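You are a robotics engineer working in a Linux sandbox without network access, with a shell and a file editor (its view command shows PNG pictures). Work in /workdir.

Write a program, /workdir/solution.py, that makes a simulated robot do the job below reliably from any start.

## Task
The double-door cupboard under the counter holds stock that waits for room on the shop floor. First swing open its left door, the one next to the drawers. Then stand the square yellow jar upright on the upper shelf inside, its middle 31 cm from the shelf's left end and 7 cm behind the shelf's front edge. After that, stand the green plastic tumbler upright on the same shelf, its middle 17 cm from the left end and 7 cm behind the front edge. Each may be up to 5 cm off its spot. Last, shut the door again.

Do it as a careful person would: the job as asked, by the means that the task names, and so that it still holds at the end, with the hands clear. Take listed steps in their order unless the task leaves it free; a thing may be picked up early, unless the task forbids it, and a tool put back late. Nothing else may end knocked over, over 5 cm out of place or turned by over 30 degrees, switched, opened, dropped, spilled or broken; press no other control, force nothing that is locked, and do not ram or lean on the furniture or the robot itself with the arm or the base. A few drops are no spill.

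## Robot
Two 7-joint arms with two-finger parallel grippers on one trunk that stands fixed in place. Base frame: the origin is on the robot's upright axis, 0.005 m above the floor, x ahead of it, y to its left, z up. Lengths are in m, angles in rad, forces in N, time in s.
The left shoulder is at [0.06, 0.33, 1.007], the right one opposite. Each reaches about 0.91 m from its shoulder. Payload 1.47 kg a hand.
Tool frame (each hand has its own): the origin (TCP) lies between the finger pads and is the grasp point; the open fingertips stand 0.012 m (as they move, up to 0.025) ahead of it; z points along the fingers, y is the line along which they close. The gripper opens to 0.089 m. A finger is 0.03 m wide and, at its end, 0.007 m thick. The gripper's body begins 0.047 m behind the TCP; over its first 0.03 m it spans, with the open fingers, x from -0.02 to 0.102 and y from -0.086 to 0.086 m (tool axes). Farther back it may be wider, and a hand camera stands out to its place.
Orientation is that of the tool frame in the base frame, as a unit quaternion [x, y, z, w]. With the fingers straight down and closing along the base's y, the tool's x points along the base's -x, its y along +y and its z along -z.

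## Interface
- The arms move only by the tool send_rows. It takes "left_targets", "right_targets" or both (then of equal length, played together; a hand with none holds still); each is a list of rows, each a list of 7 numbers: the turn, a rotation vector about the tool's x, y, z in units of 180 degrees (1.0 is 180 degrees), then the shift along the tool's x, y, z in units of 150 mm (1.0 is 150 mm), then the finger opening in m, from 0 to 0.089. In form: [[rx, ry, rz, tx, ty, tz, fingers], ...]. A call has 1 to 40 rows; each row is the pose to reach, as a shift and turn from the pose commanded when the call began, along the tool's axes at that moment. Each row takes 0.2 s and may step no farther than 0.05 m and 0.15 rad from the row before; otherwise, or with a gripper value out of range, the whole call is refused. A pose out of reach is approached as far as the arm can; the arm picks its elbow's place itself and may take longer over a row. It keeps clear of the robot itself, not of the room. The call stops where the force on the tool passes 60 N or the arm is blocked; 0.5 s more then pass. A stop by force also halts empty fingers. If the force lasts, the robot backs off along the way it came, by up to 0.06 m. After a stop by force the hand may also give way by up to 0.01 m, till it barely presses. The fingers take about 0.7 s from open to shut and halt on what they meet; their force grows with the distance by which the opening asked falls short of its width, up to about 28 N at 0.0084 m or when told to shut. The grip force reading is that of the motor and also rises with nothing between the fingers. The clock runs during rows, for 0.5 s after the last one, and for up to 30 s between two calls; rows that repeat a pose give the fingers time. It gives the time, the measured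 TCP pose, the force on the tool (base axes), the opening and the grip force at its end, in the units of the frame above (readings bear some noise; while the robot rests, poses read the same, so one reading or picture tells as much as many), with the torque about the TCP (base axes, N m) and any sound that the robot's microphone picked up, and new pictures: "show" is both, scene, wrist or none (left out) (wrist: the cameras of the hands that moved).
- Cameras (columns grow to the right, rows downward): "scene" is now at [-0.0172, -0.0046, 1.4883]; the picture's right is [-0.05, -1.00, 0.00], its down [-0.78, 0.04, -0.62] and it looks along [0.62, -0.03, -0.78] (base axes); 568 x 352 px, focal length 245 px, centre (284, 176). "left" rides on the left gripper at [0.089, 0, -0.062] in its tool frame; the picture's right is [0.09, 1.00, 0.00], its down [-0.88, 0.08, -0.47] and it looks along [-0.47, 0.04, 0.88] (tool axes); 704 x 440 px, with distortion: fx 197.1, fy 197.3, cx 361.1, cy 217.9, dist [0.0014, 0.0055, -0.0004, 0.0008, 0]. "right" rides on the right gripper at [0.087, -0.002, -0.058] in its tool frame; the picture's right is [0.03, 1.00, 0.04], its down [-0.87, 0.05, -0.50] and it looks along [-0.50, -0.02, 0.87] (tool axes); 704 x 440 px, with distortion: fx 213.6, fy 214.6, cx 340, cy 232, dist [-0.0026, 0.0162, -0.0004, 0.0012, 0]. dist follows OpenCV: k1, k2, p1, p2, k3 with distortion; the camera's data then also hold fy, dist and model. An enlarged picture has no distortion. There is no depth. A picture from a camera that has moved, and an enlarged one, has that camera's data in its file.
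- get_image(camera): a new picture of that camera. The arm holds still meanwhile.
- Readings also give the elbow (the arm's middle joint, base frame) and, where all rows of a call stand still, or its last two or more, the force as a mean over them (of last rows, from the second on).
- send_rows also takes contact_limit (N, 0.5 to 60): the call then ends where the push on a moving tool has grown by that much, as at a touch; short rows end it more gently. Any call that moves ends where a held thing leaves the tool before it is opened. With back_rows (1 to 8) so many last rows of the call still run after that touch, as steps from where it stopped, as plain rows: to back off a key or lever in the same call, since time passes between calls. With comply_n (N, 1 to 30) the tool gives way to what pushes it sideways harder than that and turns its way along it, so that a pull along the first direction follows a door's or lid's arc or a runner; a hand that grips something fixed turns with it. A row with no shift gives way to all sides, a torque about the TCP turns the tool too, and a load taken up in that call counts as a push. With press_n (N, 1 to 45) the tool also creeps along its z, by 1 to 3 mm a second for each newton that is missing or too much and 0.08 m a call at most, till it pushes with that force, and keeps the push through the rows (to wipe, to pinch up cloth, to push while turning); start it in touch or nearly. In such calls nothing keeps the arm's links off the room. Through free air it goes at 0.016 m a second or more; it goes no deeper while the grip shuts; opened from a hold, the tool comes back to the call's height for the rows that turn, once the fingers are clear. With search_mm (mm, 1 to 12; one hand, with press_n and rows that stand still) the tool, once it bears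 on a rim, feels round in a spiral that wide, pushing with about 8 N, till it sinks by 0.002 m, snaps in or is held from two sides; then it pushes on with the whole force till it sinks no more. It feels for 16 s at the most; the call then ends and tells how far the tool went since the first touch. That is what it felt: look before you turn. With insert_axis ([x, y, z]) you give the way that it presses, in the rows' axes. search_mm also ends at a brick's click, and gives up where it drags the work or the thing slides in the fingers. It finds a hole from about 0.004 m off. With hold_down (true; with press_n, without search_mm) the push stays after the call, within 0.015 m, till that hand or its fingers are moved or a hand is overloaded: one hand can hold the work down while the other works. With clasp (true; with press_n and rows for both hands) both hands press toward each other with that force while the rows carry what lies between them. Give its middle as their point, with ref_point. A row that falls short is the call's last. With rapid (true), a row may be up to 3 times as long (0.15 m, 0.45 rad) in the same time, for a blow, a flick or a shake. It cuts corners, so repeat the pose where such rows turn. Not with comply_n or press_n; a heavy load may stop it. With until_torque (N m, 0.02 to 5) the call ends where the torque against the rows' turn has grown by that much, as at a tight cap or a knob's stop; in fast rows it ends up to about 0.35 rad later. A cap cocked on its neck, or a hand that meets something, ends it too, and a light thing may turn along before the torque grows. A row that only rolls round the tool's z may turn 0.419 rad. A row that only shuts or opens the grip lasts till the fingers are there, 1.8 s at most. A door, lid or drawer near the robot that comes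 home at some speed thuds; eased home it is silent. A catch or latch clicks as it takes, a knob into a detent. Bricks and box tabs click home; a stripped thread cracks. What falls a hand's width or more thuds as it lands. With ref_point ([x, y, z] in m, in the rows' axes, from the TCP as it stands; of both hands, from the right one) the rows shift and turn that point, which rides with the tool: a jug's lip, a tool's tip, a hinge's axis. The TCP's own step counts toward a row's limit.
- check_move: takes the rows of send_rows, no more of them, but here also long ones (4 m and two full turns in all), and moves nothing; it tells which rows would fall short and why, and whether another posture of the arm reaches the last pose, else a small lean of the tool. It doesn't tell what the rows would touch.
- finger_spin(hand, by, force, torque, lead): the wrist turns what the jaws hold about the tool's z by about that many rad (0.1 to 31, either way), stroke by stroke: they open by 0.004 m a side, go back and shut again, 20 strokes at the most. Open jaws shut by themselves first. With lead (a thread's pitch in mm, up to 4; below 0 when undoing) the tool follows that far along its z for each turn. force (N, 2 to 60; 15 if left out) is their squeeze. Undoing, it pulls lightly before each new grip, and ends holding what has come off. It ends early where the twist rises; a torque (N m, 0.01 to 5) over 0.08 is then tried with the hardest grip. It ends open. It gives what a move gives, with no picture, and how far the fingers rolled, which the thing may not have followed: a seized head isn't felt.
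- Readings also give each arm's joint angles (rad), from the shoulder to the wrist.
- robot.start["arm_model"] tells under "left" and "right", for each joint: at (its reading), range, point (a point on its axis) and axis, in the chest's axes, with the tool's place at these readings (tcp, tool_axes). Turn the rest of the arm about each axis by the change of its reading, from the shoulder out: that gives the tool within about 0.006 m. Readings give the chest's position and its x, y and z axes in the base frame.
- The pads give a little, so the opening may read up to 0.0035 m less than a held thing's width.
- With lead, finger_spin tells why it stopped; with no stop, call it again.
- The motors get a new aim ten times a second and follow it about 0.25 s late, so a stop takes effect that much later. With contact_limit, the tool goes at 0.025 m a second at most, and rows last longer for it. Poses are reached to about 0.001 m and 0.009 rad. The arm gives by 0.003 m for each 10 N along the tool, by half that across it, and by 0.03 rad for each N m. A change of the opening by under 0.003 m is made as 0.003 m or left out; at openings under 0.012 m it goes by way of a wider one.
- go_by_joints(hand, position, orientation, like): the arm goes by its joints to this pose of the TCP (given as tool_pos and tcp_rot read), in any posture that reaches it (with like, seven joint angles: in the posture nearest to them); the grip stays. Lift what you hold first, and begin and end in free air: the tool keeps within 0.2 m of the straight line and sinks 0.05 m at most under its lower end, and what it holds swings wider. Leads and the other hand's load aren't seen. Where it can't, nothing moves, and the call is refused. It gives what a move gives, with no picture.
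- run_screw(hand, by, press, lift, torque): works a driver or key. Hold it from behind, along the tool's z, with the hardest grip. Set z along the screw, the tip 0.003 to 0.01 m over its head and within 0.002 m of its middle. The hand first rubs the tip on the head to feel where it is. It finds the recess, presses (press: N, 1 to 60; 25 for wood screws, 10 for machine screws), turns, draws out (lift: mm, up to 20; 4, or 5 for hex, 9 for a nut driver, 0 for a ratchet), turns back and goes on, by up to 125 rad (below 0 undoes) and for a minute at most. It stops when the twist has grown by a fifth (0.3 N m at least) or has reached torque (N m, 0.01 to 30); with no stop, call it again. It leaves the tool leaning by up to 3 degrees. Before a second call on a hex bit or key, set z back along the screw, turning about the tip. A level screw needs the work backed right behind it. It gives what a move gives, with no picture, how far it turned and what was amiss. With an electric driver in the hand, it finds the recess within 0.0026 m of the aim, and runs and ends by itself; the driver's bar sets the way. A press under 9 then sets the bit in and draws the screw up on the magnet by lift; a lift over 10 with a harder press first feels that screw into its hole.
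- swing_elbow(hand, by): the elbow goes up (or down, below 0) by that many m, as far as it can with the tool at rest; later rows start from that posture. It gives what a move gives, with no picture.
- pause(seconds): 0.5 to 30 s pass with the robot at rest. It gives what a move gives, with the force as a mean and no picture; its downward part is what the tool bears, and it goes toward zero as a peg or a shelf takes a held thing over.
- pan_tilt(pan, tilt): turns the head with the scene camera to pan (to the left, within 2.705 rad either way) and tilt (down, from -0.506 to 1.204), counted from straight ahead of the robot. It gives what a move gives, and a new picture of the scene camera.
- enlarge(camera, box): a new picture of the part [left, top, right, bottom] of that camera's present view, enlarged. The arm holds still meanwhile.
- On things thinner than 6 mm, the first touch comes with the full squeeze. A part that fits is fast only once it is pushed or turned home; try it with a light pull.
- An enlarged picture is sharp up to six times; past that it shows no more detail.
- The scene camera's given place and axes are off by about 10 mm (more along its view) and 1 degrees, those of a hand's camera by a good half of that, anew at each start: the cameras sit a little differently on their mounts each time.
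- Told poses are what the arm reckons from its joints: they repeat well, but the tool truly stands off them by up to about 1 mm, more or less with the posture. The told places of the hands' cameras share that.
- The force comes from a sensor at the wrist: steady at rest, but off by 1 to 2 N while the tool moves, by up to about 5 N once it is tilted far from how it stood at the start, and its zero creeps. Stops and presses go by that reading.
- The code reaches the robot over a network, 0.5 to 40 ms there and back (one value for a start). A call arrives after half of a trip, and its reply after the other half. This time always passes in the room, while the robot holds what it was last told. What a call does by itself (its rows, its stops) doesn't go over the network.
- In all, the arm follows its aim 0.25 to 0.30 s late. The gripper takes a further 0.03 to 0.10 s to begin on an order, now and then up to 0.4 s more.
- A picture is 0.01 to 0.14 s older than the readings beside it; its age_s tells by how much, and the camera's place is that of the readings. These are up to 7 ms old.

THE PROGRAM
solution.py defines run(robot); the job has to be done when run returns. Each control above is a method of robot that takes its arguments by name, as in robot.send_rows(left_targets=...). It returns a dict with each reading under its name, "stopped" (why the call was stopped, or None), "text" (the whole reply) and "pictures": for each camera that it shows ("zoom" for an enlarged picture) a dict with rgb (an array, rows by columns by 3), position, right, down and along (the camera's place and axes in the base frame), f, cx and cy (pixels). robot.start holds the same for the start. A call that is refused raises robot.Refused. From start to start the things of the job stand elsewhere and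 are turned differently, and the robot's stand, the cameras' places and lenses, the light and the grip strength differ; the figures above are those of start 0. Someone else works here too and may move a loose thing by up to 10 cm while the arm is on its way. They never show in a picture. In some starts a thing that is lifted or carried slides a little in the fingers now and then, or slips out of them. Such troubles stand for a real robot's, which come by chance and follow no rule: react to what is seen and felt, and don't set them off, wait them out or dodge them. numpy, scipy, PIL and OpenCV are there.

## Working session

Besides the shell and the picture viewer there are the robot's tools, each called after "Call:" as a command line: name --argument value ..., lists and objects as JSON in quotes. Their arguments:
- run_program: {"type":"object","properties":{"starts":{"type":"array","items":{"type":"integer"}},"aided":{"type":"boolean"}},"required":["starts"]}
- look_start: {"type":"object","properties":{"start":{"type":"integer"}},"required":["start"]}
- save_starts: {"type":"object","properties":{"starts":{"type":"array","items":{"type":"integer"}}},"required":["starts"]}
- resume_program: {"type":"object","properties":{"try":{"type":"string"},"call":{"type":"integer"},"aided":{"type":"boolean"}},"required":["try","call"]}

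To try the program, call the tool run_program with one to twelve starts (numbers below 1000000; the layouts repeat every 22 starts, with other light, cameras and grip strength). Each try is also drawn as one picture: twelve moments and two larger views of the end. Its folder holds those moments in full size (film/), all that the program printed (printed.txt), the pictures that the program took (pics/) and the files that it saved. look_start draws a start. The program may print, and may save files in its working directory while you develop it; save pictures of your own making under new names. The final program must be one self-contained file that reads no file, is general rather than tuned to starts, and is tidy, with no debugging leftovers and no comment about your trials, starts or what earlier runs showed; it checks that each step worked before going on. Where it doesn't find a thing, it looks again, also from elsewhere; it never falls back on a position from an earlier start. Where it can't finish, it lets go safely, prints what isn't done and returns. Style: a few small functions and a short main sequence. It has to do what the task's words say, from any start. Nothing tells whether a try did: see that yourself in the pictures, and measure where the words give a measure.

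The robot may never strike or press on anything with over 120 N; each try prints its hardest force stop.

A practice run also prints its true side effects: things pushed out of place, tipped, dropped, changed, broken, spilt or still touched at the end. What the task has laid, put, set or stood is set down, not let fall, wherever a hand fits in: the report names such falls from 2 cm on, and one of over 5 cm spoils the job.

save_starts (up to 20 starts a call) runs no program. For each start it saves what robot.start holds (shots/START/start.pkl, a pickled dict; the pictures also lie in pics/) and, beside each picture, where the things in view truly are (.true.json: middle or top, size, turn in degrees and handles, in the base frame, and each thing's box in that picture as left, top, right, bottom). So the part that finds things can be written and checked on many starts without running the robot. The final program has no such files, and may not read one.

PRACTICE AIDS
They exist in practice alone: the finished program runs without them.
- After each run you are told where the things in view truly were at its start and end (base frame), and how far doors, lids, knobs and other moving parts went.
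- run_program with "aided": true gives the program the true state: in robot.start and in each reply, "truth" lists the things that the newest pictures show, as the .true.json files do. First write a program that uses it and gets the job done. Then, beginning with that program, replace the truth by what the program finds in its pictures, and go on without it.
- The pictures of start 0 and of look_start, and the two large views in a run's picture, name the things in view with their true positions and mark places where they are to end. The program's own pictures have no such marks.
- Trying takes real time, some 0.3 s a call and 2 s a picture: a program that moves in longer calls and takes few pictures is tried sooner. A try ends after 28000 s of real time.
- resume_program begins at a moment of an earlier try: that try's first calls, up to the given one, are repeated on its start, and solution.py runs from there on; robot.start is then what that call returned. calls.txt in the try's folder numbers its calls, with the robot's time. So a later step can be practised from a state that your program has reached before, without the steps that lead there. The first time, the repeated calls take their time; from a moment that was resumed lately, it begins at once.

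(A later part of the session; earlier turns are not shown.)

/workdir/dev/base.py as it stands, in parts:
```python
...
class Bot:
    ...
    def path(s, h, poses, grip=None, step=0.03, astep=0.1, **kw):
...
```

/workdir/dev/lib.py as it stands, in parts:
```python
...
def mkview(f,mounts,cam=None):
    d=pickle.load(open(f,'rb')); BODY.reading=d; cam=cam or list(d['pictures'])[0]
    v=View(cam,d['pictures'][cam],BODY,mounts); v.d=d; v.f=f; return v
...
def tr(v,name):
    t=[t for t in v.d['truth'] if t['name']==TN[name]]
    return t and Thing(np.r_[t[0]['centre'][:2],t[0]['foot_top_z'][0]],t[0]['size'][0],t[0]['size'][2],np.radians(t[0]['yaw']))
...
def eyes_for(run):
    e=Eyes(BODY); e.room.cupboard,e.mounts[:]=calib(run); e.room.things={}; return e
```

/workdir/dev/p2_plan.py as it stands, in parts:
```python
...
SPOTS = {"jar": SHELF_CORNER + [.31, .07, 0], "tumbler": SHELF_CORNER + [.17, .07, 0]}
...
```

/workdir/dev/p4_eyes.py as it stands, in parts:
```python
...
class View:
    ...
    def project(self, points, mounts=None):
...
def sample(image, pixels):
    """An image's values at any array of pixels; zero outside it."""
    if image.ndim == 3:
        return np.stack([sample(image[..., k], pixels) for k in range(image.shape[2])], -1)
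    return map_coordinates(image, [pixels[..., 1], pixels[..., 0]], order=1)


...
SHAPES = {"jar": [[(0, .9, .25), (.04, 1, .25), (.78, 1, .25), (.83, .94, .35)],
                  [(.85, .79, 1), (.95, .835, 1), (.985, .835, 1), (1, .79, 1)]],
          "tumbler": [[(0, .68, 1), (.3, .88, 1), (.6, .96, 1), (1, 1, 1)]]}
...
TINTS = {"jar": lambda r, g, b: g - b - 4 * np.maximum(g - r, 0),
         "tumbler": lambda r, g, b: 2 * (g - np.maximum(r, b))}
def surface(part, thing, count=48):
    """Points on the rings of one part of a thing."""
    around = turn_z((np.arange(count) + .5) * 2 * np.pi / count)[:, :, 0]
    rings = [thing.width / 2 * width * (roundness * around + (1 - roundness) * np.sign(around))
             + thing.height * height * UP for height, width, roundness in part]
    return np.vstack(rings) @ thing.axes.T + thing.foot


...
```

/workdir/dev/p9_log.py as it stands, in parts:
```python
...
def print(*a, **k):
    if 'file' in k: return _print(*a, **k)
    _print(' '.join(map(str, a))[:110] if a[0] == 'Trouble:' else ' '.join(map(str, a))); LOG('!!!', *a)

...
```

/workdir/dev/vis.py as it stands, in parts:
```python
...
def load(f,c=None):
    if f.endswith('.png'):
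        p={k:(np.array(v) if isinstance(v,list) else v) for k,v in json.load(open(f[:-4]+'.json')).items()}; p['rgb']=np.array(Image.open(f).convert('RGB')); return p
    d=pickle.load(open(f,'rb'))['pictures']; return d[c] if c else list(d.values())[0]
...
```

```bash
cd /workdir/dev && cat p5_job.py
```

```text
# ---------------------------------------------------------------- the door

def facing(room):
    return room.cupboard.turn + np.pi / 2


def widest_door(room):
    """A right angle, or as far as the door goes before it would meet the robot's plate."""
    angles = np.radians(np.arange(0, 90.1, .5))
    gaps = box_gap(room.cupboard.to_base([DOOR_WIDTH, 0, -.18], angles), *TRUNK["plate"])
    return angles[np.minimum.accumulate(gaps) > .007].max(initial=0)


def pull_goal(room, end):
    """Before the handle, along its arc, and back from it."""
    angles = np.r_[room.door, np.linspace(room.door, end, 2 + int((end - room.door) / .14)), end]
    back = np.r_[.08, np.full(len(angles) - 2, .004), .06]
    return Goal(room.cupboard.to_base(HANDLE, angles), facing(room) - angles, .5, back, firm=(1, 10, .7),
                steady=2, opening=.045, door=angles, touch=("handle",))


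def push_goal(room, end):
    """The shut fingertips off the door's inner or outer face, along its arc, and off it again."""
    angles = np.r_[room.door, np.linspace(room.door, end, 2 + int(abs(end - room.door) / .2)), end]
    point, side = ([.39, DOOR_THICKNESS, -.09], 1) if end > room.door else ([.31, 0, -.11], -1)
    away = np.outer(np.r_[.05, np.full(len(angles) - 2, .015), .05], [0, side, 0])
    heading = facing(room) - angles + (1.9 if end > room.door else 0)
    return Goal(room.cupboard.to_base(point + away, angles), heading, .7, [.012], firm=(.4, .4, .3),
                steady=1, opening=0.0, door=angles, touch=("door", "handle"))


def plan_swing(body, make_goal, end):
    """Plan to swing the door to an angle, or as much of the way as one hand does with ease."""
    plans = []
    for share in (1, .8, .6, .45, .3):
        goal = make_goal(body.room, body.room.door + share * (end - body.room.door))
        plans += filter(None, (body.planner(hand).follow(goal) for hand in HANDS))
        if plans and cheapest(plans).cost < 1:
            break
    if not plans:
        raise Trouble("neither hand reaches the door")
    return cheapest(plans)


def pull_door(body, eyes, end):
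    room, plan = body.room, plan_swing(body, pull_goal, end)
    hand = plan.hand
    body.set_fingers(hand, plan.goal.opening)
    body.travel(hand, plan.path[0])
    if room.door == 0:
        eyes.refine_cupboard(eyes.look(hand), room.cupboard)
    angles = np.minimum(plan.goal.door, widest_door(room))
    goal = replace(plan.goal, points=room.cupboard.to_base(HANDLE, angles), door=angles)
    plan = body.planner(hand).follow(goal, plan.path)
    if not plan:
        raise Trouble("the handle is not where it seemed to be")
    body.trace(hand, plan.path[:2], step=.01, contact_limit=10)
    body.set_fingers(hand, 0.0)
    for q, angle in zip(plan.path[2:-1], angles[2:]):
        if not .006 < body.opening(hand) < .02:
            raise Trouble("the handle is not between the fingers")
        body.trace(hand, [q], step=.012)
        room.door = angle
    body.set_fingers(hand, goal.opening)
    body.trace(hand, plan.path[-1:])
    body.travel(hand, REST)


def push_door(body, end):
    room, plan = body.room, plan_swing(body, push_goal, end)
    hand = plan.hand
    body.set_fingers(hand, 0.0)
    body.travel(hand, plan.path[0])
    for q, angle in zip(plan.path[1:-1], plan.goal.door[1:]):
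        body.trace(hand, [q], step=.005, contact_limit=20)
        room.door = angle
    if room.door < .1:
        body.shift(hand, turn_z(facing(room)) @ [.04, 0, 0], step=.002, contact_limit=10)
        room.door = 0.0
    body.trace(hand, plan.path[-1:])
    body.travel(hand, REST)


def open_door(body, eyes):
    for _ in range(5):
        angle, widest = eyes.find_door(), widest_door(body.room)
        if angle > widest - .1:
            return
        if angle < .35:
            pull_door(body, eyes, widest)
        else:
            push_door(body, widest)
    raise Trouble("the door does not stay open")


def shut_door(body, eyes):
    for _ in range(5):
        if eyes.find_door() == 0:
            return
        push_door(body, .05)
    raise Trouble("the door does not stay shut")


# ---------------------------------------------------------------- the jar and the tumbler

GRIP_DEPTH = {"jar": .04, "tumbler": .032}
PITCHES = (.45, .62, .3, .1, .85, -.15, -.4)


def grip_goal(name, thing, heading, pitch, offsets):
    """A way through points that lie by (back, up) off the place where the thing is held, all in its own axes."""
    back, up = np.add(offsets, (thing.width / 2 - .03, thing.height - GRIP_DEPTH[name])).T
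    return Goal(thing.on_axis(up - back * np.tan(pitch)), heading, pitch, back / np.cos(pitch),
                touch=(name,), frame=thing.axes)


def pick_goal(room, name, heading, pitch):
    """Before the thing, over it, down round it in two moves, and up; the jar is taken by two of its faces."""
    thing, over = room.things[name], GRIP_DEPTH[name] + .03
    heading -= thing.turn
    if thing.tilt:
        heading, offsets = 0, [(.13, .01), (.07, .01), (.035, 0), (0, 0), (.07, 0)]
    elif name == "jar":
        heading = np.round(heading / (np.pi / 2)) * np.pi / 2
        offsets = [(.11, over + .02), (.015, over), (0, over - .02), (0, 0), (0, over)]
    else:
        offsets = [(.11, over + .02), (.025, over), (.025, 0), (0, 0), (0, over)]
    goal = grip_goal(name, thing, heading, pitch, offsets)
    return replace(goal, firm=(30, 60, 60)) if name == "jar" else goal


def put_goal(room, name, thing, place, pitch):
    """Before the place, over it, down on it, and back from it."""
    standing = Thing(room.cupboard.to_base(place), thing.width, thing.height, facing(room))
    over = .045 if place[2] < 0 else .08
    return grip_goal(name, standing, 0, pitch, [(.1, over + .035), (0, over), (0, 0), (.08, .04)])


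def plan_pick(body, hand, name, pitch):
    thing = body.room.things[name]
    sides = np.array([-1, 1] if name == "jar" and not thing.tilt else [0]) * np.pi / 4
    return cheapest(body.planner(hand).follow(pick_goal(body.room, name, heading, pitch))
                    for heading in bearing(thing.foot - body.arms[hand].points[0]) + sides)


def plan_put(body, hand, name, thing, places, pitch):
    """A plan for the first of the places that the hand reaches; the later ones count as worse."""
    for rank, place in enumerate(places):
        plan = body.planner(hand, laden=False).follow(put_goal(body.room, name, thing, place, pitch))
        if plan:
            return replace(plan, cost=plan.cost + rank)
    return None


def free_places(room, name):
    """Places along the counter's front that are clear of the other things, the middle ones first."""
    others = [room.cupboard.from_base(thing.foot) for other, thing in room.things.items() if other != name]
    places = [(x, y, 0) for x in (.3, .15, .45, 0) for y in (.12, .07)]
    return [place for place in places if all(np.linalg.norm(place - foot) > .16 for foot in others)]


def plan_transfer(body, name):
    """Plans to pick a thing up and to put it on its spot; if it lies or stands badly, first on the counter."""
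    thing = body.room.things[name]
    shelf, counter = SPOTS[name] + [[0, 0, 0], [0, -.012, 0], [.015, -.02, 0]], free_places(body.room, name)
    for places in (counter, shelf) if thing.tilt else (shelf, counter):
        options = []
        for rank, pitch in enumerate(PITCHES):
            for hand in HANDS:
                pick = plan_pick(body, hand, name, pitch)
                put = pick and plan_put(body, hand, name, thing, places, pitch)
                if put:
                    options.append((pick.cost + put.cost, pick, put))
            if any(cost < 1.5 or rank > 1 for cost, _, _ in options):
                break
        if options:
            return min(options, key=lambda option: option[0])[1:]
    raise Trouble(f"neither hand reaches the {name}")


def aim_again(body, eyes, name, plan, tolerance):
    """Look at the things from where the hand is now, and fit the plan to what that shows."""
    room, views = body.room, eyes.look(plan.hand)
    before = room.things[name]
    seen = {other: eyes.locate(views, other) for other in SPOTS if other == name or not on_spot(room, other)}
    if not seen[name] or np.linalg.norm(seen[name].foot - before.foot) > tolerance:
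        raise Trouble(f"the {name} is no longer where it was")
    goal = pick_goal(room, name, before.turn + plan.goal.heading, plan.goal.pitch)
    plan = body.planner(plan.hand).follow(goal, plan.path)
    if not plan:
        raise Trouble(f"the way to the {name} is not clear")
    return plan


def grasp(body, eyes, name, plan):
    """Shut the fingers on the thing, unless a last look shows that it has been moved."""
    hand, thing = plan.hand, body.room.things[name]
    seen = eyes.locate(eyes.look(hand), name)
    if seen and np.linalg.norm(seen.foot - thing.foot) > .015:
        raise Trouble(f"the {name} is no longer where it was")
    body.set_fingers(hand, 0.0)
    if not -.016 < body.opening(hand) - thing.width < .012:
        raise Trouble(f"the fingers did not close on the {name}")
    tcp, axes = body.pose(hand)
    balls = [(*((thing.on_axis(height) - tcp) @ axes), .055) for height in (.03, thing.height - .04)]
    body.loads[hand] = Load(name, thing, plan.goal.pitch, body.opening(hand), balls)
    del body.room.things[name]


def pick_up(body, eyes, name, plan):
    hand = plan.hand
    body.set_fingers(hand, OPEN)
    body.travel(hand, plan.path[0])
    safe_height = body.height(hand)
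    try:
        plan = aim_again(body, eyes, name, plan, tolerance=.045)
        body.trace(hand, plan.path[1:2])
        plan = aim_again(body, eyes, name, plan, tolerance=.02)
        body.trace(hand, plan.path[2:4], step=.004, slack=1, contact_limit=5)
        grasp(body, eyes, name, plan)
    except Trouble:
        body.set_fingers(hand, OPEN)
        body.shift(hand, (safe_height - body.height(hand)) * UP, step=.004, contact_limit=5)
        raise
    body.trace(hand, plan.path[4:], step=.01)


def check_load(body, hand):
    load = body.loads[hand]
    if abs(body.opening(hand) - load.opening) > .007:
        raise Trouble(f"the {load.name} has slipped")


def lower(body, hand, depth):
    """Lower the load, by the depth at most, until it meets something twice at the same height."""
    lowest = body.height(hand) - depth
    for _ in range(6):
        height = body.height(hand)
        touched = body.shift(hand, max(lowest - height, -.07) * UP, step=.002, contact_limit=3)
        if not body.holds(hand):
            raise Trouble(f"the {body.loads[hand].name} has left the fingers")
        if touched and height - body.height(hand) < .003:
            return
    raise Trouble("nothing takes the weight")


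def put_down(body, plan):
    hand, heights = plan.hand, plan.goal.points[:, 2]
    body.travel(hand, plan.path[0])
    check_load(body, hand)
    body.trace(hand, plan.path[1:2], step=.005, contact_limit=8)
    check_load(body, hand)
    lower(body, hand, heights[1] - heights[2] + .05)
    body.set_fingers(hand, OPEN)
    del body.loads[hand]
    body.trace(hand, plan.path[3:], step=.008)


def on_spot(room, name):
    return name in room.things and np.linalg.norm(room.cupboard.from_base(room.things[name].foot) - SPOTS[name]) < .038


def inspect(body, eyes, name, plan):
    """Look at the thing just put down, if need be from farther back, and at what is already on the shelf."""
    views = eyes.look(plan.hand)
    for other in SPOTS:
        if on_spot(body.room, other):
            eyes.locate(views, other)
    if eyes.locate(views, name):
        return True
    body.trace(plan.hand, plan.path[:1])
    return bool(eyes.locate(eyes.look(plan.hand), name))


def stow(body, eyes, name):
    """Stand the thing on its spot; one that has fallen there is taken up again and set down."""
    seen = on_spot(body.room, name)
    for _ in range(4):
        if not seen:
            eyes.find_things([other for other in SPOTS if not on_spot(body.room, other)])
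        if on_spot(body.room, name) and name not in body.fallen:
            return
        body.fallen.discard(name)
        pick, put = plan_transfer(body, name)
        pick_up(body, eyes, name, pick)
        put_down(body, put)
        seen = inspect(body, eyes, name, put)
        body.travel(put.hand, REST)
    raise Trouble(f"the {name} does not stand on its spot")


# ---------------------------------------------------------------- the job

def unload(body, eyes, hand):
    """Stand the hand's load, which may hang lower by now, on the counter; or see where it has fallen."""
    load = body.loads[hand]
    if body.holds(hand):
        lowest, highest = np.array(load.balls[:2])
        load.opening, load.balls = body.opening(hand), [lowest, highest, 2 * lowest - highest]
        plan = plan_put(body, hand, load.name, load.thing, free_places(body.room, load.name), load.pitch)
        if not plan:
            raise Trouble(f"there is no place to put the {load.name} down")
        put_down(body, plan)
    else:
        body.fallen.add(body.loads.pop(hand).name)
        body.set_fingers(hand, OPEN)
    eyes.locate(eyes.look(hand), load.name)


def clear_hands(body, eyes):
    """Let go of everything, back off and bring both arms to rest."""
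    for hand in HANDS:
        if hand in body.loads:
            unload(body, eyes, hand)
        if body.planner(hand).survey(body.joints(hand), body.opening(hand))[2].min() < .01:
            if .004 < body.opening(hand) < OPEN - .003:
                body.set_fingers(hand, min(body.opening(hand) + .035, OPEN))
            body.shift(hand, -.08 * body.pose(hand)[1][:, 2], step=.005, contact_limit=10)
        body.travel(hand, REST)
        if body.grip[hand] != OPEN:
            body.set_fingers(hand, OPEN)


def survey(eyes):
    if eyes.room.cupboard is None:
        eyes.find_cupboard()
    eyes.find_things(SPOTS)


def attempt(body, eyes, step, tries):
    """Try a step, from clear hands, until it works."""
    for _ in range(tries):
        try:
            clear_hands(body, eyes)
            step()
            return True
        except Trouble as trouble:
            print("Trouble:", trouble)
    return False


def run(robot):
    body = Body(robot, Room())
    eyes = Eyes(body)
    steps = [("find the cupboard, the jar and the tumbler", lambda: survey(eyes)),
             ("open the left door", lambda: open_door(body, eyes)),
             ("stand the jar on the shelf", lambda: stow(body, eyes, "jar")),
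             ("stand the tumbler on the shelf", lambda: stow(body, eyes, "tumbler")),
             ("make sure that the jar is still on its spot", lambda: stow(body, eyes, "jar")),
             ("shut the door", lambda: shut_door(body, eyes))]
    while steps and attempt(body, eyes, steps[0][1], tries=10):
        del steps[0]
    if steps:
        attempt(body, eyes, lambda: None, tries=2)
        print("Not done:", "; ".join(title for title, _ in steps))
```

```bash
cd /workdir/dev && cat t20.py && cat t21.py && cat p8_tip.py p9_log.py build.sh && cat lib.py
```

```text
from lib import *
R={(n,k):[] for n in SPOTS for k in ('held','slid')}
for r in sorted(glob.glob('/workdir/runs/0*_start*')):
    if int(os.path.basename(r)[:3])<17: continue
    e=eyes_for(r); F=files(r); W=[l.split()[:2] for l in open(r+'/log.txt') if 'get_image' in l]
    for i,(c,w) in enumerate(W):
        if not w.endswith('grasp/look'): continue
        v,u=[mkview(glob.glob(r+'/v%03d_*'%int(a[0]))[0],e.mounts) for a in (W[i],W[i-1])]
        for n in SPOTS:
            t=tr(v,n)
            if t and np.linalg.norm(t.foot[:2]-v.tool[0][:2])<.03:
                p=(mouth(n,t)-v.tool[0])@v.tool[1]; R[n,'held'].append(bare_share(v,n,p)); R[n,'slid'].append(bare_share(u,n,p))
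for k in R: print(k,len(R[k]),np.percentile(R[k],[0,10,50,90,100]))
from lib import *
L=[]
for r in sorted(glob.glob('/workdir/runs/020_start7[3-6]')):
    e=eyes_for(r); W=[l.split()[:2] for l in open(r+'/log.txt') if 'get_image' in l]
    i=[i for i,(c,w) in enumerate(W) if w.endswith('grasp/look')][-1]
    v,u=[mkview(glob.glob(r+'/v%03d_*'%int(a[0]))[0],e.mounts) for a in (W[i],W[i-1])]
    p=(mouth('tumbler',tr(v,'tumbler'))-v.tool[0])@v.tool[1]; col=[]
    for w in (v,u):
        im=np.uint8(w.rgb).copy()
        for a in w.project(w.tool[0]+p@w.tool[1].T): cv2.circle(im,tuple(np.int32(a).tolist()),3,(255,0,0),-1)
        col.append(cv2.resize(im,(352,220),interpolation=cv2.INTER_AREA))
    L.append(np.vstack(col))
cv2.imwrite('m.png',np.hstack(L)[...,::-1])


# ---- development only: lay each thing on its side once
_real_put, _tipped = put_down, set()
def put_down(body, plan):
    hand = plan.hand; load = body.loads[hand]; n = load.name; th = load.thing
    if n in _tipped: return _real_put(body, plan)
    _tipped.add(n); rng = np.random.default_rng(int(abs(th.foot[1])*1e5))
    for k in range(30):
        places = free_places(body.room, n); c = body.room.cupboard.to_base(np.add(places[rng.integers(len(places))], [0, .05, 0]))
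        new = Thing(c+(LYING[n][1]*th.width+.005)*UP, th.width, th.height, rng.uniform(-3.14, 3.14), LYING[n][0]); new.foot[:2] -= new.axes[:2, 2]*th.height/2
        body.room.things[n] = new; g = pick_goal(body.room, n, 0, load.pitch); del body.room.things[n]
        p = body.planner(hand, False).follow(g)
        if p and p.cost < 1: break
    else: return _real_put(body, plan)
    body.travel(hand, p.path[4]); body.trace(hand, p.path[3:4], step=.004, slack=1); body.set_fingers(hand, OPEN); body.trace(hand, p.path[1::-1], step=.008)
    raise Trouble('DEV laid the %s down' % n)


# ---- development logging
import pickle as _pickle, time as _time, traceback as _tb
np.set_printoptions(precision=3, suppress=True, linewidth=200)
_plain_run = run
_log = open('log.txt', 'w')
def LOG(*a): print(*a, file=_log, flush=True)

class _Spy:
    def __init__(s, robot):
        s._r, s.start, s.Refused, s.n, s.last = robot, robot.start, robot.Refused, 0, robot.start
    def __getattr__(s, name):
        def call(**kw):
            try: r = getattr(s._r, name)(**kw)
            except s.Refused as x:
                print('REFUSED', name, x); LOG('REFUSED', name, kw, x); raise
            s.n += 1
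            who = '/'.join(f.name for f in _tb.extract_stack()[-6:-1] if f.name not in ('run', '<module>', 'wrapped', '<lambda>', 'call', 'attempt'))
            if 't' in r: s.last = r
            if r.get('pictures'):
                _pickle.dump({**s.last, **r, 'who': who}, open('v%03d_%s.pkl' % (s.n, list(r['pictures'])[0]), 'wb'))
            h = kw.get('hand') or ('left' if 'left_targets' in kw else 'right' if 'right_targets' in kw else None)
            tr = ' '.join(('door %s' % t['now']) if 'left d' in t['name'] else '%s %s t%s' % (t['name'][0], t['centre'], t['tilt']) for t in r.get('truth', []) if t['name'] in ('square jar', 'plastic tumbler', 'left double base unit door'))
            if h:
                extra = {k: v for k, v in r.items() if not k.startswith(('left', 'right', 'chest', 'head')) and k not in ('stopped', 'text', 't', 'truth', 'pictures')}
                dq = ' dq %.2f' % np.abs(np.array(kw['like'])-r[h+'_joint angles']).max() if 'like' in kw else ''
                LOG(s.n, r['t'], who, h[0], r[h+'_tool_pos'], 'q', np.round(r[h+'_joint angles'], 2).tolist(), 'F', r[h+'_contact_force'], 'o', r[h+'_opening'], r[h+'_finger_force'], dq, (r['stopped'] or '')[:75], extra or '', tr)
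            else: LOG(s.n, who, name, kw, tr)
            return r
        return call

def _wrap(cls, name, fmt):
    f = getattr(cls, name)
    def wrapped(self, *a, **k):
        t = _time.time(); r = f(self, *a, **k); LOG('   ', name, fmt(self, a, r), '%.1fs' % (_time.time()-t)); return r
    setattr(cls, name, wrapped)
_wrap(Planner, 'follow', lambda s, a, r: (s.hand, a[0].touch, round(float(a[0].pitch), 2), None if a[0].door is None else int(np.degrees(a[0].door[-1])), r and round(float(r.cost), 2)))
_wrap(Planner, 'route', lambda s, a, r: (s.hand, r and len(r)))
_wrap(Eyes, 'locate', lambda s, a, r: (a[1], r and (r.foot, round(r.width, 4), round(r.height, 4), round(np.degrees(r.turn), 1))))
_wrap(Eyes, 'refine_cupboard', lambda s, a, r: (r, s.room.cupboard, s.mounts.ravel().round(4).tolist()))
def _wrapf(name, fmt):
    f = globals()[name]
    def wrapped(*a, **k):
        r = f(*a, **k); LOG('   ', name, fmt(a, r)); return r
    globals()[name] = wrapped
_wrapf('fit_thing', lambda a, r: '%s %s q%.2f' % (a[1], r[0].foot, r[1]))
_wrapf('door_angle', lambda a, r: '%.1f -> %s' % (np.degrees(a[2]), r and round(float(np.degrees(r)), 1)))
_print = print
def print(*a, **k):
    if 'file' in k: return _print(*a, **k)
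    _print(' '.join(map(str, a))[:110] if a[0] == 'Trouble:' else ' '.join(map(str, a))); LOG('!!!', *a)

def run(robot):
    try: _plain_run(_Spy(robot))
    except Exception: print(_tb.format_exc()[-600:])
cd /workdir/dev; cat p1_arm.py p2_plan.py p3_body.py p4_eyes.py p5_job.py $1 > ../solution.py; python3 -m py_compile ../solution.py; wc -l ../solution.py
import os,sys,glob,pickle,time,json
os.environ['OMP_NUM_THREADS']=os.environ['OPENBLAS_NUM_THREADS']='1'
from vis import truth,cupframe,save
for _f in ('p1_arm','p2_plan','p3_body','p4_eyes','p5_job'): exec(compile(open(f'/workdir/dev/{_f}.py').read(),f'/workdir/dev/{_f}.py','exec'))
np.set_printoptions(precision=3,suppress=True,linewidth=200)
ST=pickle.load(open('/workdir/shots/0/start.pkl','rb'))
class _R: start=ST
BODY=Body(_R,Room())
def mkview(f,mounts,cam=None):
    d=pickle.load(open(f,'rb')); BODY.reading=d; cam=cam or list(d['pictures'])[0]
    v=View(cam,d['pictures'][cam],BODY,mounts); v.d=d; v.f=f; return v
def trueframe(s):
    o,y=cupframe(truth(s%22)); return Frame(o,y-np.pi/2)
def startof(run): return int(run.rstrip('/').split('start')[-1])
def files(run): return sorted(glob.glob(run+'/v*.pkl'))
def drawedges(v,E,vals,sc=1,gain=1):
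    im=cv2.resize(np.uint8(np.clip(v.rgb*gain,0,255)),None,fx=sc,fy=sc)
    cv2.drawContours(im,cv2.findContours(np.uint8(cv2.resize(v.free,None,fx=sc,fy=sc)<.5),cv2.RETR_LIST,1)[0],-1,(0,0,255))
    for w,k,draw in E:
        if w is v:
            for p in (draw(vals).mean(0)+.5)*sc-.5: cv2.circle(im,tuple(np.int32(p.round()).tolist()),1,(255,0,0),-1)
    return im
TN={'jar':'square jar','tumbler':'plastic tumbler'}
def tr(v,name):
    t=[t for t in v.d['truth'] if t['name']==TN[name]]
    return t and Thing(np.r_[t[0]['centre'][:2],t[0]['foot_top_z'][0]],t[0]['size'][0],t[0]['size'][2],np.radians(t[0]['yaw']))
def crop(v,name,th,gain=1,z=1.3):
    vals=np.r_[th.foot,th.width,th.height,th.turn]; E=outline_edges(v,name,vals,th.tilt); p=E[2](vals).mean(0); c=p.mean(0); R=np.abs(p-c).max()*z+1
    M=np.array([[100/R,0,100-c[0]*100/R],[0,100/R,100-c[1]*100/R]]); im=cv2.warpAffine(np.uint8(np.clip(v.rgb*gain,0,255)),M,(200,200))
    for a in p@M[:,:2]+M[:,2]: cv2.circle(im,tuple(np.int32(a.round()).tolist()),1,(255,0,0),-1)
    return im

import re
def calib(run):
    l=[l for l in open(run+'/log.txt') if 'refine_cupboard (True' in l][-1].replace('np.float64','').replace('array','')
    o=eval(re.search(r'origin=\((\[[^]]*\])',l)[1]); t=eval(re.search(r'turn=(\([^)]*\))',l)[1]); m=eval(re.search(r'\), (\[[^]]*\])\)',l)[1])
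    return Frame(np.array(o),t),np.reshape(m,(3,6))
def eyes_for(run):
    e=Eyes(BODY); e.room.cupboard,e.mounts[:]=calib(run); e.room.things={}; return e
```

```bash
cd /workdir && ls && ls runs 2>/dev/null | tail -30; cat dev/summ.py dev/lg.sh dev/big.py dev/dry.py dev/t8.py
```

```text
__pycache__
dev
pics
runs
shots
solution.py
start0
018_start57
018_start58
018_start59
018_start60
018_start61
018_start62
018_start63
018_start64
018_start65
018_start66
019_start63
019_start66
019_start67
019_start68
019_start69
019_start70
019_start71
019_start72
020_start70
020_start73
020_start74
020_start75
020_start76
020_start77
020_start78
020_start79
020_start80
020_start81
020_start82
020_start83
from lib import *
import re
for r in sorted(glob.glob('/workdir/runs/%s_*'%sys.argv[1]),key=startof):
    L=open(r+'/log.txt').read().splitlines(); T=trueframe(startof(r)); out='%3d(%2d)'%(startof(r),startof(r)%22)
    txt='\n'.join(L)
    for k,n in (('s','jar'),('p','tumbler')):
        m=re.findall(r' %s (\[[^]]*\]) t(\d+)'%k,txt)
        if m: out+=' %s %s t%s/%d'%(n[0],np.int32(np.round((T.from_base(np.array(eval(m[-1][0])))-SPOTS[n])*1000))[:2],m[-1][1],max(int(a[1]) for a in m))
    F={}
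    for l in L:
        m=re.match(r'\d+ [\d.]+ (\S+) .* F (\[[^]]*\])',l)
        if m: k='pull' if 'pull' in m[1] else 'push' if 'push' in m[1] else 'else'; F[k]=max(F.get(k,0),int(np.linalg.norm(eval(m[2]))))
    q=[float(a) for a in re.findall(r'fit_thing.* q([\d.]+)\n +locate \(\S+ \(',txt)]
    print(out,F,'minq',min(q,default=0),'dq',max(map(float,re.findall(r'dq ([\d.]+)',txt))),'door',' '.join(a+'>'+b for a,b in re.findall(r'door_angle (\d+)\S+ -> (\d+|None)',txt)[1:]),'pan',txt.count('pan_tilt'))
    for l in L:
        if l.startswith('!!!'): print('       ',l[4:150])
sed 's/q \[[^]]*\]//; s/stopped in row.*as much as[^{]*/TOUCH /; s/{.stop[^}]*}//; s/np.float64//g; s/array//' /workdir/runs/$1/log.txt | grep -v "get_image" | cut -c1-${2:-190}
import re,sys,numpy as np
L=[l for l in open('/workdir/runs/%s/log.txt'%sys.argv[1]).read().splitlines() if not l.startswith('   ')]
for i,l in enumerate(L):
    m=re.match(r'\d+ [\d.]+ (\S+) .* F (\[[^]]*\])',l)
    if m and 'pull' not in m[1] and np.linalg.norm(eval(m[2]))>float(sys.argv[2]):
        print('\n'.join(re.sub(r'q \[[^]]*\]|stopped.*','',a)[:200] for a in L[i-1:i+2])); print()
"""kinematic dry run: perfect robot, perfect eyes"""
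from lib import *
import lib
class Fake:
    class Refused(Exception): pass
    def __init__(s,start):
        s.start=pickle.load(open(f'/workdir/shots/{start}/start.pkl','rb')); s.body=None; s.n=0; s.dist=0
    def setq(s,h,q):
        t,a,_=s.body.arms[h].forward(q); s.n+=1
        return {h+'_joint angles':np.array(q),h+'_tool_pos':t[0],h+'_tcp_rot':Rotation.from_matrix(a[0]).as_quat(),'stopped':None}
    def go_by_joints(s,hand,position,like,orientation): return s.setq(hand,np.array(like))
class DBody(Body):
    width=0
    def trace(s,hand,path,*a,**k): s.reading.update(s.robot.setq(hand,path[-1]))
    def shift(s,*a,**k): return 'touch'
    def set_fingers(s,h,o): s.grip[h]=o; s.reading[h+'_opening']=o if o else s.near(h)
    def near(s,h):
        t=s.pose(h)[0]
        for th in s.room.things.values():
            if np.linalg.norm(th.on_axis(.08)-t)<.04: return th.width
        return .011 if np.linalg.norm(s.room.cupboard.to_base(HANDLE,s.room.door)-t)<.02 else 0
class DEyes:
    def __init__(s,b): s.room=b.room
    def look(s,*a): return []
    def refine_cupboard(s,*a): pass
    def find_door(s): return s.room.door
    def locate(s,v,n): return s.room.things.get(n)
def make(s):
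    r=Fake(s); b=DBody(r,Room()); r.body=b; clear_hands(b,None); b.room.cupboard=trueframe(s); T=truth(s)
    for n in SPOTS:
        t=T[TN[n]]; b.room.things[n]=Thing(np.r_[t['centre'][:2],t['foot_top_z'][0]],t['size'][0],t['size'][2],np.radians(t['yaw']))
    return b,DEyes(b)
def dstow(b,e,n):
    out=''
    for _ in range(3):
        pick,put=plan_transfer(b,n); th=b.room.things[n]; out+=' %s%.2f(%.1f+%.1f)'%(pick.hand[0],pick.goal.pitch,pick.cost,put.cost)
        try: pick_up(b,e,n,pick); put_down(b,put)
        except Trouble as x: raise Trouble(out+' '+str(x))
        p=b.room.cupboard.from_base(put.goal.points[2]); p[2]=0 if p[2]>0 else -.38
        y=b.pose(put.hand)[1][:,1]
        b.room.things[n]=Thing(b.room.cupboard.to_base(p),th.width,th.height,bearing(y)); b.travel(put.hand,REST)
        if on_spot(b.room,n): return out
    raise Trouble(out+' loops')
if __name__=='__main__':
  for s in eval(sys.argv[1]):
    b,e=make(s); t=time.time(); out='%d'%s
    try:
        open_door(b,e); out+=' door %d'%np.degrees(b.room.door); clear_hands(b,e)
        for n in SPOTS: out+=' '+n+dstow(b,e,n)
        shut_door(b,e)
    except Trouble as x: out+=' TROUBLE %s'%x
    print(out,'%.0fs'%(time.time()-t),b.robot.n,flush=True)
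from dry import *
R=Planner.route; D=Planner.detours
cnt=[0]; stats=[]
def det(s,a,b):
    for v in D(s,a,b): cnt[0]+=1; yield v
def route(s,a,c,o,ch=True):
    if not ch: stats.append("lax"); return R(s,a,c,o,ch)
    cnt[0]=0; r=R(s,a,c,o)
    g=r and min(s.survey(np.linspace(u,v,40),o)[2].min() for u,v in zip([a]+r,r))
    if r is None or cnt[0]>1 or g<.008: stats.append('%s:%d/%s/%s'%(sys._getframe(2).f_code.co_name,cnt[0],r and len(r),r and '%.3f(%.3f)'%(g,s.survey(np.array([a,c]),o)[2].min())))
    return r
Planner.route,Planner.detours=route,det
for s in eval(sys.argv[1]):
    b,e=make(s); t=time.time(); out='%d'%s; stats.clear()
    try:
        open_door(b,e); clear_hands(b,e)
        for n in SPOTS: out+=' '+n[0]+dstow(b,e,n)
        shut_door(b,e)
    except Trouble as x: out+=' TROUBLE %s'%x
    print(out,*stats,flush=True)
```

```bash
cd /workdir/dev && cat > t22.py <<'EOF'
from lib import *
# cache of wrist views at the grasp pose (held) and over the thing (as if slid)
C=[]
for r in sorted(glob.glob('/workdir/runs/0*_start*')):
    if int(os.path.basename(r)[:3])<17: continue
    e=eyes_for(r); W=[l.split()[:2] for l in open(r+'/log.txt') if 'get_image' in l]
    for i,(c,w) in enumerate(W):
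        if not w.endswith('grasp/look'): continue
        v,u=[mkview(glob.glob(r+'/v%03d_*'%int(a[0]))[0],e.mounts) for a in (W[i],W[i-1])]
        for n in SPOTS:
            t=tr(v,n)
            if t and np.linalg.norm(t.foot[:2]-v.tool[0][:2])<.03:
                P=np.array([(surface([(1,k*SHAPES[n][-1][-1][1],1)],t)-v.tool[0])@v.tool[1] for k in (.2,.4,.6,.8)])
                out=[]
                for w in (v,u):
                    px=w.project(w.tool[0]+P@w.tool[1].T); out.append((sample(w.rgb,px),sample(w.free,px)>.99,np.percentile(w.rgb,[50,90])))
                C.append((os.path.basename(r),n,out))
pickle.dump(C,open('c22.pkl','wb'))
for r,n,out in C[-24:]:
    print(r,n,' | '.join(' '.join(str(np.int32(np.median(rgb[k][ok[k]],0))) for k in (0,2,3))+' %s'%np.int32(p) for rgb,ok,p in out))
EOF
python3 t22.py; sh lg.sh 020_start70 200 | grep -v "^   " | sed -n 40,90p
```

```text
020_start77 jar [49 40  6] [66 54  8] [114  97  27] [141 181] | [52 43  6] [152 151  89] [159 163 151] [129 171]
020_start77 tumbler [ 53 111  31] [ 66 113  43] [38 39 28] [148 209] | [ 56 113  33] [152 158 148] [192 200 186] [156 213]
020_start78 jar [67 54  3] [82 66  5] [136 113  19] [ 93 152] | [139 148 146] [140 139 139] [130 124 108] [105 158]
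020_start78 jar [64 51  2] [75 59  4] [138 114  19] [ 95 157] | [111  92  15] [132 131 131] [122 115 115] [100 149]
020_start78 tumbler [30 83 20] [33 85 25] [30 70 26] [ 99 158] | [33 74 21] [124 130 137] [138 150 158] [111 169]
020_start78 tumbler [28 82 17] [33 80 23] [29 68 26] [ 96 152] | [31 76 19] [127 137 144] [132 144 152] [113 172]
020_start78 tumbler [30 85 19] [34 82 24] [31 65 30] [ 99 157] | [28 66 16] [112 122 129] [120 131 139] [101 153]
020_start78 tumbler [33 91 22] [37 88 27] [34 72 30] [107 168] | [31 76 19] [123 133 140] [128 141 148] [107 163]
020_start78 tumbler [30 85 19] [35 82 25] [32 69 31] [100 158] | [32 83 21] [122 130 138] [128 139 147] [107 163]
020_start78 tumbler [28 82 17] [33 82 23] [29 73 26] [ 97 153] | [30 71 18] [124 127 133] [127 139 147] [108 165]
020_start78 tumbler [27 82 16] [32 80 22] [29 72 28] [ 96 151] | [30 78 20] [122 127 134] [132 143 150] [115 173]
020_start78 tumbler [32 91 21] [37 94 27] [32 81 30] [108 170] | [32 74 20] [126 135 141] [134 147 155] [113 172]
020_start78 tumbler [31 92 19] [36 89 25] [35 78 34] [105 165] | [27 70 19] [116 121 123] [122 134 141] [107 162]
020_start78 tumbler [29 85 19] [33 81 24] [33 78 28] [ 99 157] | [31 78 21] [121 129 136] [132 145 152] [110 167]
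020_start79 jar [47 42  0] [64 57  1] [115 104   9] [107 177] | [61 54  1] [136 140 115] [157 162 145] [104 172]
020_start79 tumbler [ 61 104  46] [ 72 114  60] [47 48 43] [150 206] | [ 70 108  51] [147 153 146] [172 183 172] [140 195]
020_start80 jar [69 60  9] [107  95  20] [139 121  25] [152 190] | [114 101  21] [165 159 142] [165 166 161] [138 179]
020_start80 tumbler [ 69 100  53] [ 68 107  60] [50 53 45] [134 168] | [ 79 111  63] [134 121 130] [162 146 157] [143 174]
020_start81 jar [51 44  7] [64 56 10] [124 111  29] [132 157] | [53 47 10] [140 145 121] [146 156 145] [131 164]
020_start81 tumbler [52 97 37] [ 64 103  53] [40 39 33] [151 215] | [50 86 31] [111 117 107] [131 137 128] [128 188]
020_start82 jar [53 39  2] [74 55  6] [115  86  17] [ 86 150] | [73 53  4] [163 157 153] [165 161 155] [ 99 175]
020_start82 tumbler [ 51 101  33] [61 98 40] [43 54 29] [124 172] | [ 59 102  36] [157 153 149] [154 150 147] [123 174]
020_start83 jar [62 47  6] [76 61 12] [136 111  29] [129 192] | [72 55  9] [169 170 164] [155 152 152] [135 194]
020_start83 tumbler [ 51 111  30] [ 55 102  35] [41 40 36] [139 182] | [ 60 114  30] [131 135 136] [154 158 159] [137 184]
53 103.5 pick_up/travel/travel/go r [0.3492, -0.8639, 1.0793]  F [-0.6, 0.5, 0.7] o 0.0889 0.2  dq 0.34   door 90.6 s [0.457, -0.806, 0.969] t0 p [0.644, -0.548, 0.963] t0
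55 106.9 stow/pick_up/trace/glide r [0.4332, -0.8198, 1.0591]  F [-0.7, 0.4, 0.6] o 0.0889 0.1    door 90.6 s [0.457, -0.806, 0.969] t0 p [0.644, -0.548, 0.963] t0
56 108.2 stow/pick_up/trace/go r [0.4333, -0.8191, 1.0599]  F [-0.8, 0.7, 0.9] o 0.0889 0.0  dq 0.18   door 90.6 s [0.457, -0.806, 0.969] t0 p [0.644, -0.548, 0.963] t0
58 112.8 stow/pick_up/trace/glide r [0.4468, -0.811, 1.0385]  F [-0.5, 0.9, 0.5] o 0.0889 0.1    door 90.6 s [0.457, -0.806, 0.969] t0 p [0.644, -0.548, 0.963] t0
59 115.9 stow/pick_up/trace/glide r [0.447, -0.811, 0.9889]  F [-0.5, 0.8, 0.5] o 0.0889 0.0    door 90.6 s [0.457, -0.806, 0.969] t0 p [0.644, -0.548, 0.963] t0
61 119.7 stow/pick_up/grasp/set_fingers r [0.4471, -0.811, 0.9889]  F [-0.3, 0.8, 0.9] o 0.0851 27.8    door 90.6 s [0.457, -0.806, 0.969] t0 p [0.644, -0.548, 0.963] t0
62 121.6 stow/pick_up/trace/glide r [0.4471, -0.8105, 1.058]  F [-0.6, 0.4, -7.1] o 0.0851 27.3    door 90.6 s [0.458, -0.806, 1.038] t0 p [0.644, -0.548, 0.963] t0
63 122.4 stow/pick_up/trace/go r [0.447, -0.8105, 1.0581]  F [-0.5, 0.6, -7.1] o 0.0851 27.6  dq 0.17   door 90.6 s [0.458, -0.806, 1.038] t1 p [0.644, -0.548, 0.963] t0
64 124.6 put_down/travel/trace/glide r [0.4624, -0.7595, 1.1136]  F [-0.5, 0.7, -6.7] o 0.0851 28.0    door 90.6 s [0.474, -0.755, 1.094] t3 p [0.644, -0.548, 0.963] t0
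65 126.1 put_down/travel/trace/glide r [0.4774, -0.699, 1.1341]  F [-0.2, 1.2, -7.2] o 0.0851 27.9    door 90.6 s [0.489, -0.695, 1.111] t2 p [0.644, -0.548, 0.963] t0
66 127.4 put_down/travel/trace/go r [0.4773, -0.6988, 1.1341]  F [-0.8, 0.6, -7.2] o 0.0856 28.2  dq 0.35   door 90.6 s [0.489, -0.695, 1.111] t2 p [0.644, -0.548, 0.963] t0
67 128.8 put_down/travel/trace/glide r [0.4871, -0.6393, 1.124]  F [-0.8, 0.9, -6.7] o 0.0856 28.2    door 90.6 s [0.499, -0.635, 1.1] t1 p [0.644, -0.548, 0.963] t0
68 129.8 put_down/travel/trace/go r [0.4874, -0.6398, 1.1239]  F [-0.6, 0.6, -7.0] o 0.0856 27.9  dq 0.02   door 90.6 s [0.499, -0.635, 1.1] t1 p [0.644, -0.548, 0.963] t0
69 131.3 put_down/travel/trace/glide r [0.5065, -0.5778, 1.1523]  F [-0.4, 0.4, -7.1] o 0.0856 27.9    door 90.6 s [0.519, -0.575, 1.129] t1 p [0.644, -0.548, 0.963] t0
70 132.8 put_down/travel/trace/glide r [0.5207, -0.5198, 1.1462]  F [-0.9, 0.7, -6.8] o 0.0856 27.8    door 90.6 s [0.533, -0.517, 1.122] t1 p [0.644, -0.548, 0.963] t0
71 133.7 put_down/travel/trace/go r [0.5203, -0.5197, 1.1464]  F [-0.5, 0.3, -7.0] o 0.0856 28.1  dq 0.01   door 90.6 s [0.533, -0.517, 1.123] t1 p [0.644, -0.548, 0.963] t0
72 135.2 put_down/travel/trace/glide r [0.5267, -0.471, 1.1093]  F [-0.6, 0.7, -7.0] o 0.0856 28.2    door 90.6 s [0.539, -0.469, 1.085] t1 p [0.644, -0.548, 0.963] t0
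73 136.3 put_down/travel/trace/glide r [0.5464, -0.4244, 1.0949]  F [-0.6, 0.4, -7.3] o 0.0856 27.2    door 90.6 s [0.559, -0.424, 1.071] t0 p [0.644, -0.548, 0.963] t0
74 137.6 put_down/travel/trace/glide r [0.5548, -0.3788, 1.0618]  F [-0.9, 0.9, -7.1] o 0.0856 27.8    door 90.6 s [0.567, -0.379, 1.038] t1 p [0.644, -0.548, 0.963] t0
75 138.8 put_down/travel/trace/glide r [0.5521, -0.3451, 1.0166]  F [-0.7, 1.0, -6.6] o 0.0856 27.9    door 90.6 s [0.565, -0.346, 0.992] t0 p [0.644, -0.548, 0.963] t0
76 139.9 put_down/travel/trace/glide r [0.536, -0.3182, 0.9672]  F [-0.5, 0.7, -7.1] o 0.0856 28.2    door 90.6 s [0.548, -0.319, 0.943] t1 p [0.644, -0.548, 0.963] t0
77 140.8 put_down/travel/trace/glide r [0.5414, -0.3214, 0.9332]  F [-1.0, 0.2, -7.3] o 0.0856 27.7    door 90.6 s [0.554, -0.323, 0.909] t0 p [0.644, -0.548, 0.963] t0
78 142.0 put_down/travel/trace/glide r [0.5415, -0.3209, 0.8916]  F [-0.9, 0.7, -7.3] o 0.0856 28.2    door 90.6 s [0.553, -0.324, 0.867] t0 p [0.644, -0.548, 0.963] t0
79 143.1 put_down/travel/trace/glide r [0.5301, -0.3211, 0.8455]  F [-0.9, 0.2, -7.1] o 0.0856 28.1    door 90.6 s [0.542, -0.325, 0.821] t1 p [0.644, -0.548, 0.963] t0
80 144.1 put_down/travel/trace/go r [0.5302, -0.3226, 0.8453]  F [-0.7, 0.5, -7.2] o 0.0856 27.9  dq 0.01   door 90.6 s [0.542, -0.326, 0.821] t1 p [0.644, -0.548, 0.963] t0
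81 145.2 put_down/travel/trace/glide r [0.5364, -0.3519, 0.8058]  F [-0.9, 0.6, -7.2] o 0.0856 27.7    door 90.6 s [0.548, -0.357, 0.781] t1 p [0.644, -0.548, 0.963] t0
82 146.4 put_down/travel/trace/glide r [0.5306, -0.3829, 0.7604]  F [-0.7, 0.3, -7.3] o 0.0856 28.3    door 90.6 s [0.541, -0.389, 0.736] t1 p [0.644, -0.548, 0.963] t0
83 147.5 put_down/travel/trace/glide r [0.5333, -0.4112, 0.731]  F [-0.7, 0.5, -7.2] o 0.0856 27.8    door 90.6 s [0.543, -0.419, 0.706] t1 p [0.644, -0.548, 0.963] t0
84 148.8 put_down/travel/trace/glide r [0.5268, -0.4447, 0.7005]  F [-0.9, 0.2, -7.0] o 0.0856 27.9    door 90.6 s [0.535, -0.453, 0.676] t1 p [0.644, -0.548, 0.963] t0
85 149.7 put_down/travel/trace/go r [0.5269, -0.445, 0.7003]  F [-0.7, 0.3, -7.4] o 0.0856 27.6  dq 0.01   door 90.6 s [0.535, -0.453, 0.676] t1 p [0.644, -0.548, 0.963] t0
86 150.7 put_down/travel/trace/glide r [0.5289, -0.4728, 0.6881]  F [-0.6, 0.4, -7.1] o 0.0856 28.0    door 90.6 s [0.537, -0.482, 0.663] t1 p [0.644, -0.548, 0.963] t0
87 155.6 stow/put_down/trace/glide r [0.5947, -0.5473, 0.6529]  F [-0.9, 0.4, -7.5] o 0.0856 27.9    door 90.6 s [0.603, -0.556, 0.628] t1 p [0.644, -0.548, 0.963] t0
88 160.7 put_down/lower/shift/glide r [0.5943, -0.5463, 0.6141]  F [-0.7, 0.3, -6.5] o 0.0856 27.9  TOUCH 
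89 161.7 put_down/lower/shift/glide r [0.5939, -0.5472, 0.6144]  F [-0.8, 0.3, -5.7] o 0.0856 28.1  TOUCH 
90 162.6 stow/put_down/set_fingers r [0.5949, -0.5473, 0.615]  F [-0.6, 0.2, 0.2] o 0.0889 0.0    door 90.6 s [0.602, -0.556, 0.589] t0 p [0.644, -0.548, 0.963] t0
91 165.4 stow/put_down/trace/glide r [0.5418, -0.4867, 0.6472]  F [-0.7, 0.4, 0.2] o 0.0889 0.0    door 90.6 s [0.602, -0.556, 0.589] t0 p [0.644, -0.548, 0.963] t0
93 167.9 stow/travel/go r [0.5144, -0.3731, 0.724]  F [-0.8, 0.4, 0.6] o 0.0889 0.1  dq 0.02   door 90.6 s [0.602, -0.556, 0.589] t0 p [0.644, -0.548, 0.963] t0
94 170.0 stow/travel/go r [0.5057, -0.3359, 0.9911]  F [-0.3, 0.8, 0.7] o 0.0889 0.0  dq 0.04   door 90.6 s [0.602, -0.556, 0.589] t0 p [0.644, -0.548, 0.963] t0
95 171.6 stow/travel/go r [0.4241, -0.33, 1.1905]  F [-0.5, 0.5, 0.6] o 0.0889 0.0  dq 0.01   door 90.6 s [0.602, -0.556, 0.589] t0 p [0.644, -0.548, 0.963] t0
99 173.8 stow/pick_up/set_fingers r [0.4243, -0.3298, 1.1905]  F [-0.9, 0.5, 0.6] o 0.0889 0.0    door 90.6 s [0.602, -0.556, 0.589] t0 p [0.644, -0.548, 0.963] t0
100 175.4 stow/pick_up/travel/go r [0.5325, -0.5077, 1.069]  F [-1.0, 0.5, 0.5] o 0.0889 0.0  dq 0.02   door 90.6 s [0.602, -0.556, 0.589] t0 p [0.644, -0.548, 0.963] t0
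102 177.3 stow/pick_up/trace/glide r [0.6127, -0.5359, 1.0496]  F [-0.6, 0.6, 1.1] o 0.0889 0.1    door 90.6 s [0.602, -0.556, 0.589] t0 p [0.644, -0.548, 0.963] t0
104 181.5 stow/pick_up/trace/glide r [0.6113, -0.5365, 0.9862]  F [-1.0, 0.3, 0.6] o 0.0889 0.2    door 90.6 s [0.602, -0.556, 0.589] t0 p [0.644, -0.548, 0.963] t0
105 183.4 stow/pick_up/trace/glide r [0.6362, -0.5454, 0.9862]  F [-1.2, 0.7, 0.5] o 0.0889 0.0    door 90.6 s [0.602, -0.556, 0.589] t0 p [0.644, -0.548, 0.963] t0
107 185.4 stow/pick_up/grasp/set_fingers r [0.6361, -0.5454, 0.9864]  F [-0.8, 0.4, 0.4] o 0.0719 27.8    door 90.6 s [0.602, -0.556, 0.589] t0 p [0.644, -0.549, 0.963] t0
108 187.4 stow/pick_up/trace/glide r [0.6354, -0.5458, 1.0484]  F [-0.9, 0.1, 0.0] o 0.0715 1.0    door 90.6 s [0.602, -0.556, 0.589] t0 p [0.643, -0.549, 1.026] t0
109 189.5 put_down/travel/trace/glide r [0.6437, -0.4626, 1.0409]  F [-0.8, 0.2, -0.1] o 0.0719 27.6    door 90.6 s [0.602, -0.556, 0.589] t0 p [0.653, -0.465, 1.018] t1
110 190.5 put_down/travel/trace/go r [0.6441, -0.4635, 1.0412]  F [-0.8, 0.4, 0.2] o 0.0719 28.0  dq 0.17   door 90.6 s [0.602, -0.556, 0.589] t0 p [0.653, -0.465, 1.018] t0
111 192.6 put_down/travel/trace/glide r [0.6422, -0.3814, 1.0384]  F [-0.9, -0.3, 5.4] o 0.0708 27.9    door 90.6 s [0.602, -0.556, 0.589] t0 p [0.661, -0.383, 0.964] t1
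112 193.7 put_down/travel/trace/go r [0.6422, -0.3814, 1.0384]  F [-0.6, 0.3, 5.2] o 0.0708 27.7  dq 0.34   door 90.6 s [0.602, -0.556, 0.589] t0 p [0.661, -0.383, 0.964] t1
113 195.0 put_down/travel/trace/glide r [0.6281, -0.3037, 1.035]  F [-3.4, 1.7, 13.0] o 0.0704 27.4    door 90.6 s [0.602, -0.556, 0.589] t0 p [0.655, -0.302, 0.962] t8
```

```bash
cd /workdir/dev && cat > t23.py <<'EOF'
from lib import *
C=pickle.load(open('c22.pkl','rb'))
for rings in ([2],[3],[2,3]):
  for thr in (48,70,85):
    R={(n,k):[] for n in SPOTS for k in (0,1)}
    for r,n,out in C:
        for k,(rgb,ok,p) in enumerate(out):
            c=rgb[rings][ok[rings]]; sh=np.log(c+12)
            R[n,k].append(((TINTS[n](*sh.T)<.25)&(c.min(1)>thr)).mean())
    print(rings,thr,' '.join('%s%d %s'%(k[0][0],k[1],np.percentile(R[k],[50,100] if not k[1] else [0,50]).round(2)) for k in R))
EOF
python3 t23.py
```

```text
[2] 48 j0 [0. 0.] j1 [0.5  0.65] t0 [0.   0.11] t1 [0.67 0.85]
[2] 70 j0 [0. 0.] j1 [0.38 0.62] t0 [0.   0.11] t1 [0.65 0.79]
[2] 85 j0 [0. 0.] j1 [0.29 0.6 ] t0 [0.   0.11] t1 [0.56 0.73]
[3] 48 j0 [0. 0.] j1 [0.7  0.86] t0 [0.32 0.49] t1 [0.77 1.  ]
[3] 70 j0 [0. 0.] j1 [0.68 0.86] t0 [0.15 0.38] t1 [0.74 1.  ]
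[3] 85 j0 [0. 0.] j1 [0.44 0.79] t0 [0.   0.33] t1 [0.73 1.  ]
[2, 3] 48 j0 [0. 0.] j1 [0.62 0.72] t0 [0.15 0.24] t1 [0.76 0.91]
[2, 3] 70 j0 [0. 0.] j1 [0.58 0.72] t0 [0.07 0.2 ] t1 [0.7  0.87]
[2, 3] 85 j0 [0. 0.] j1 [0.36 0.7 ] t0 [0.01 0.16] t1 [0.65 0.83]
```

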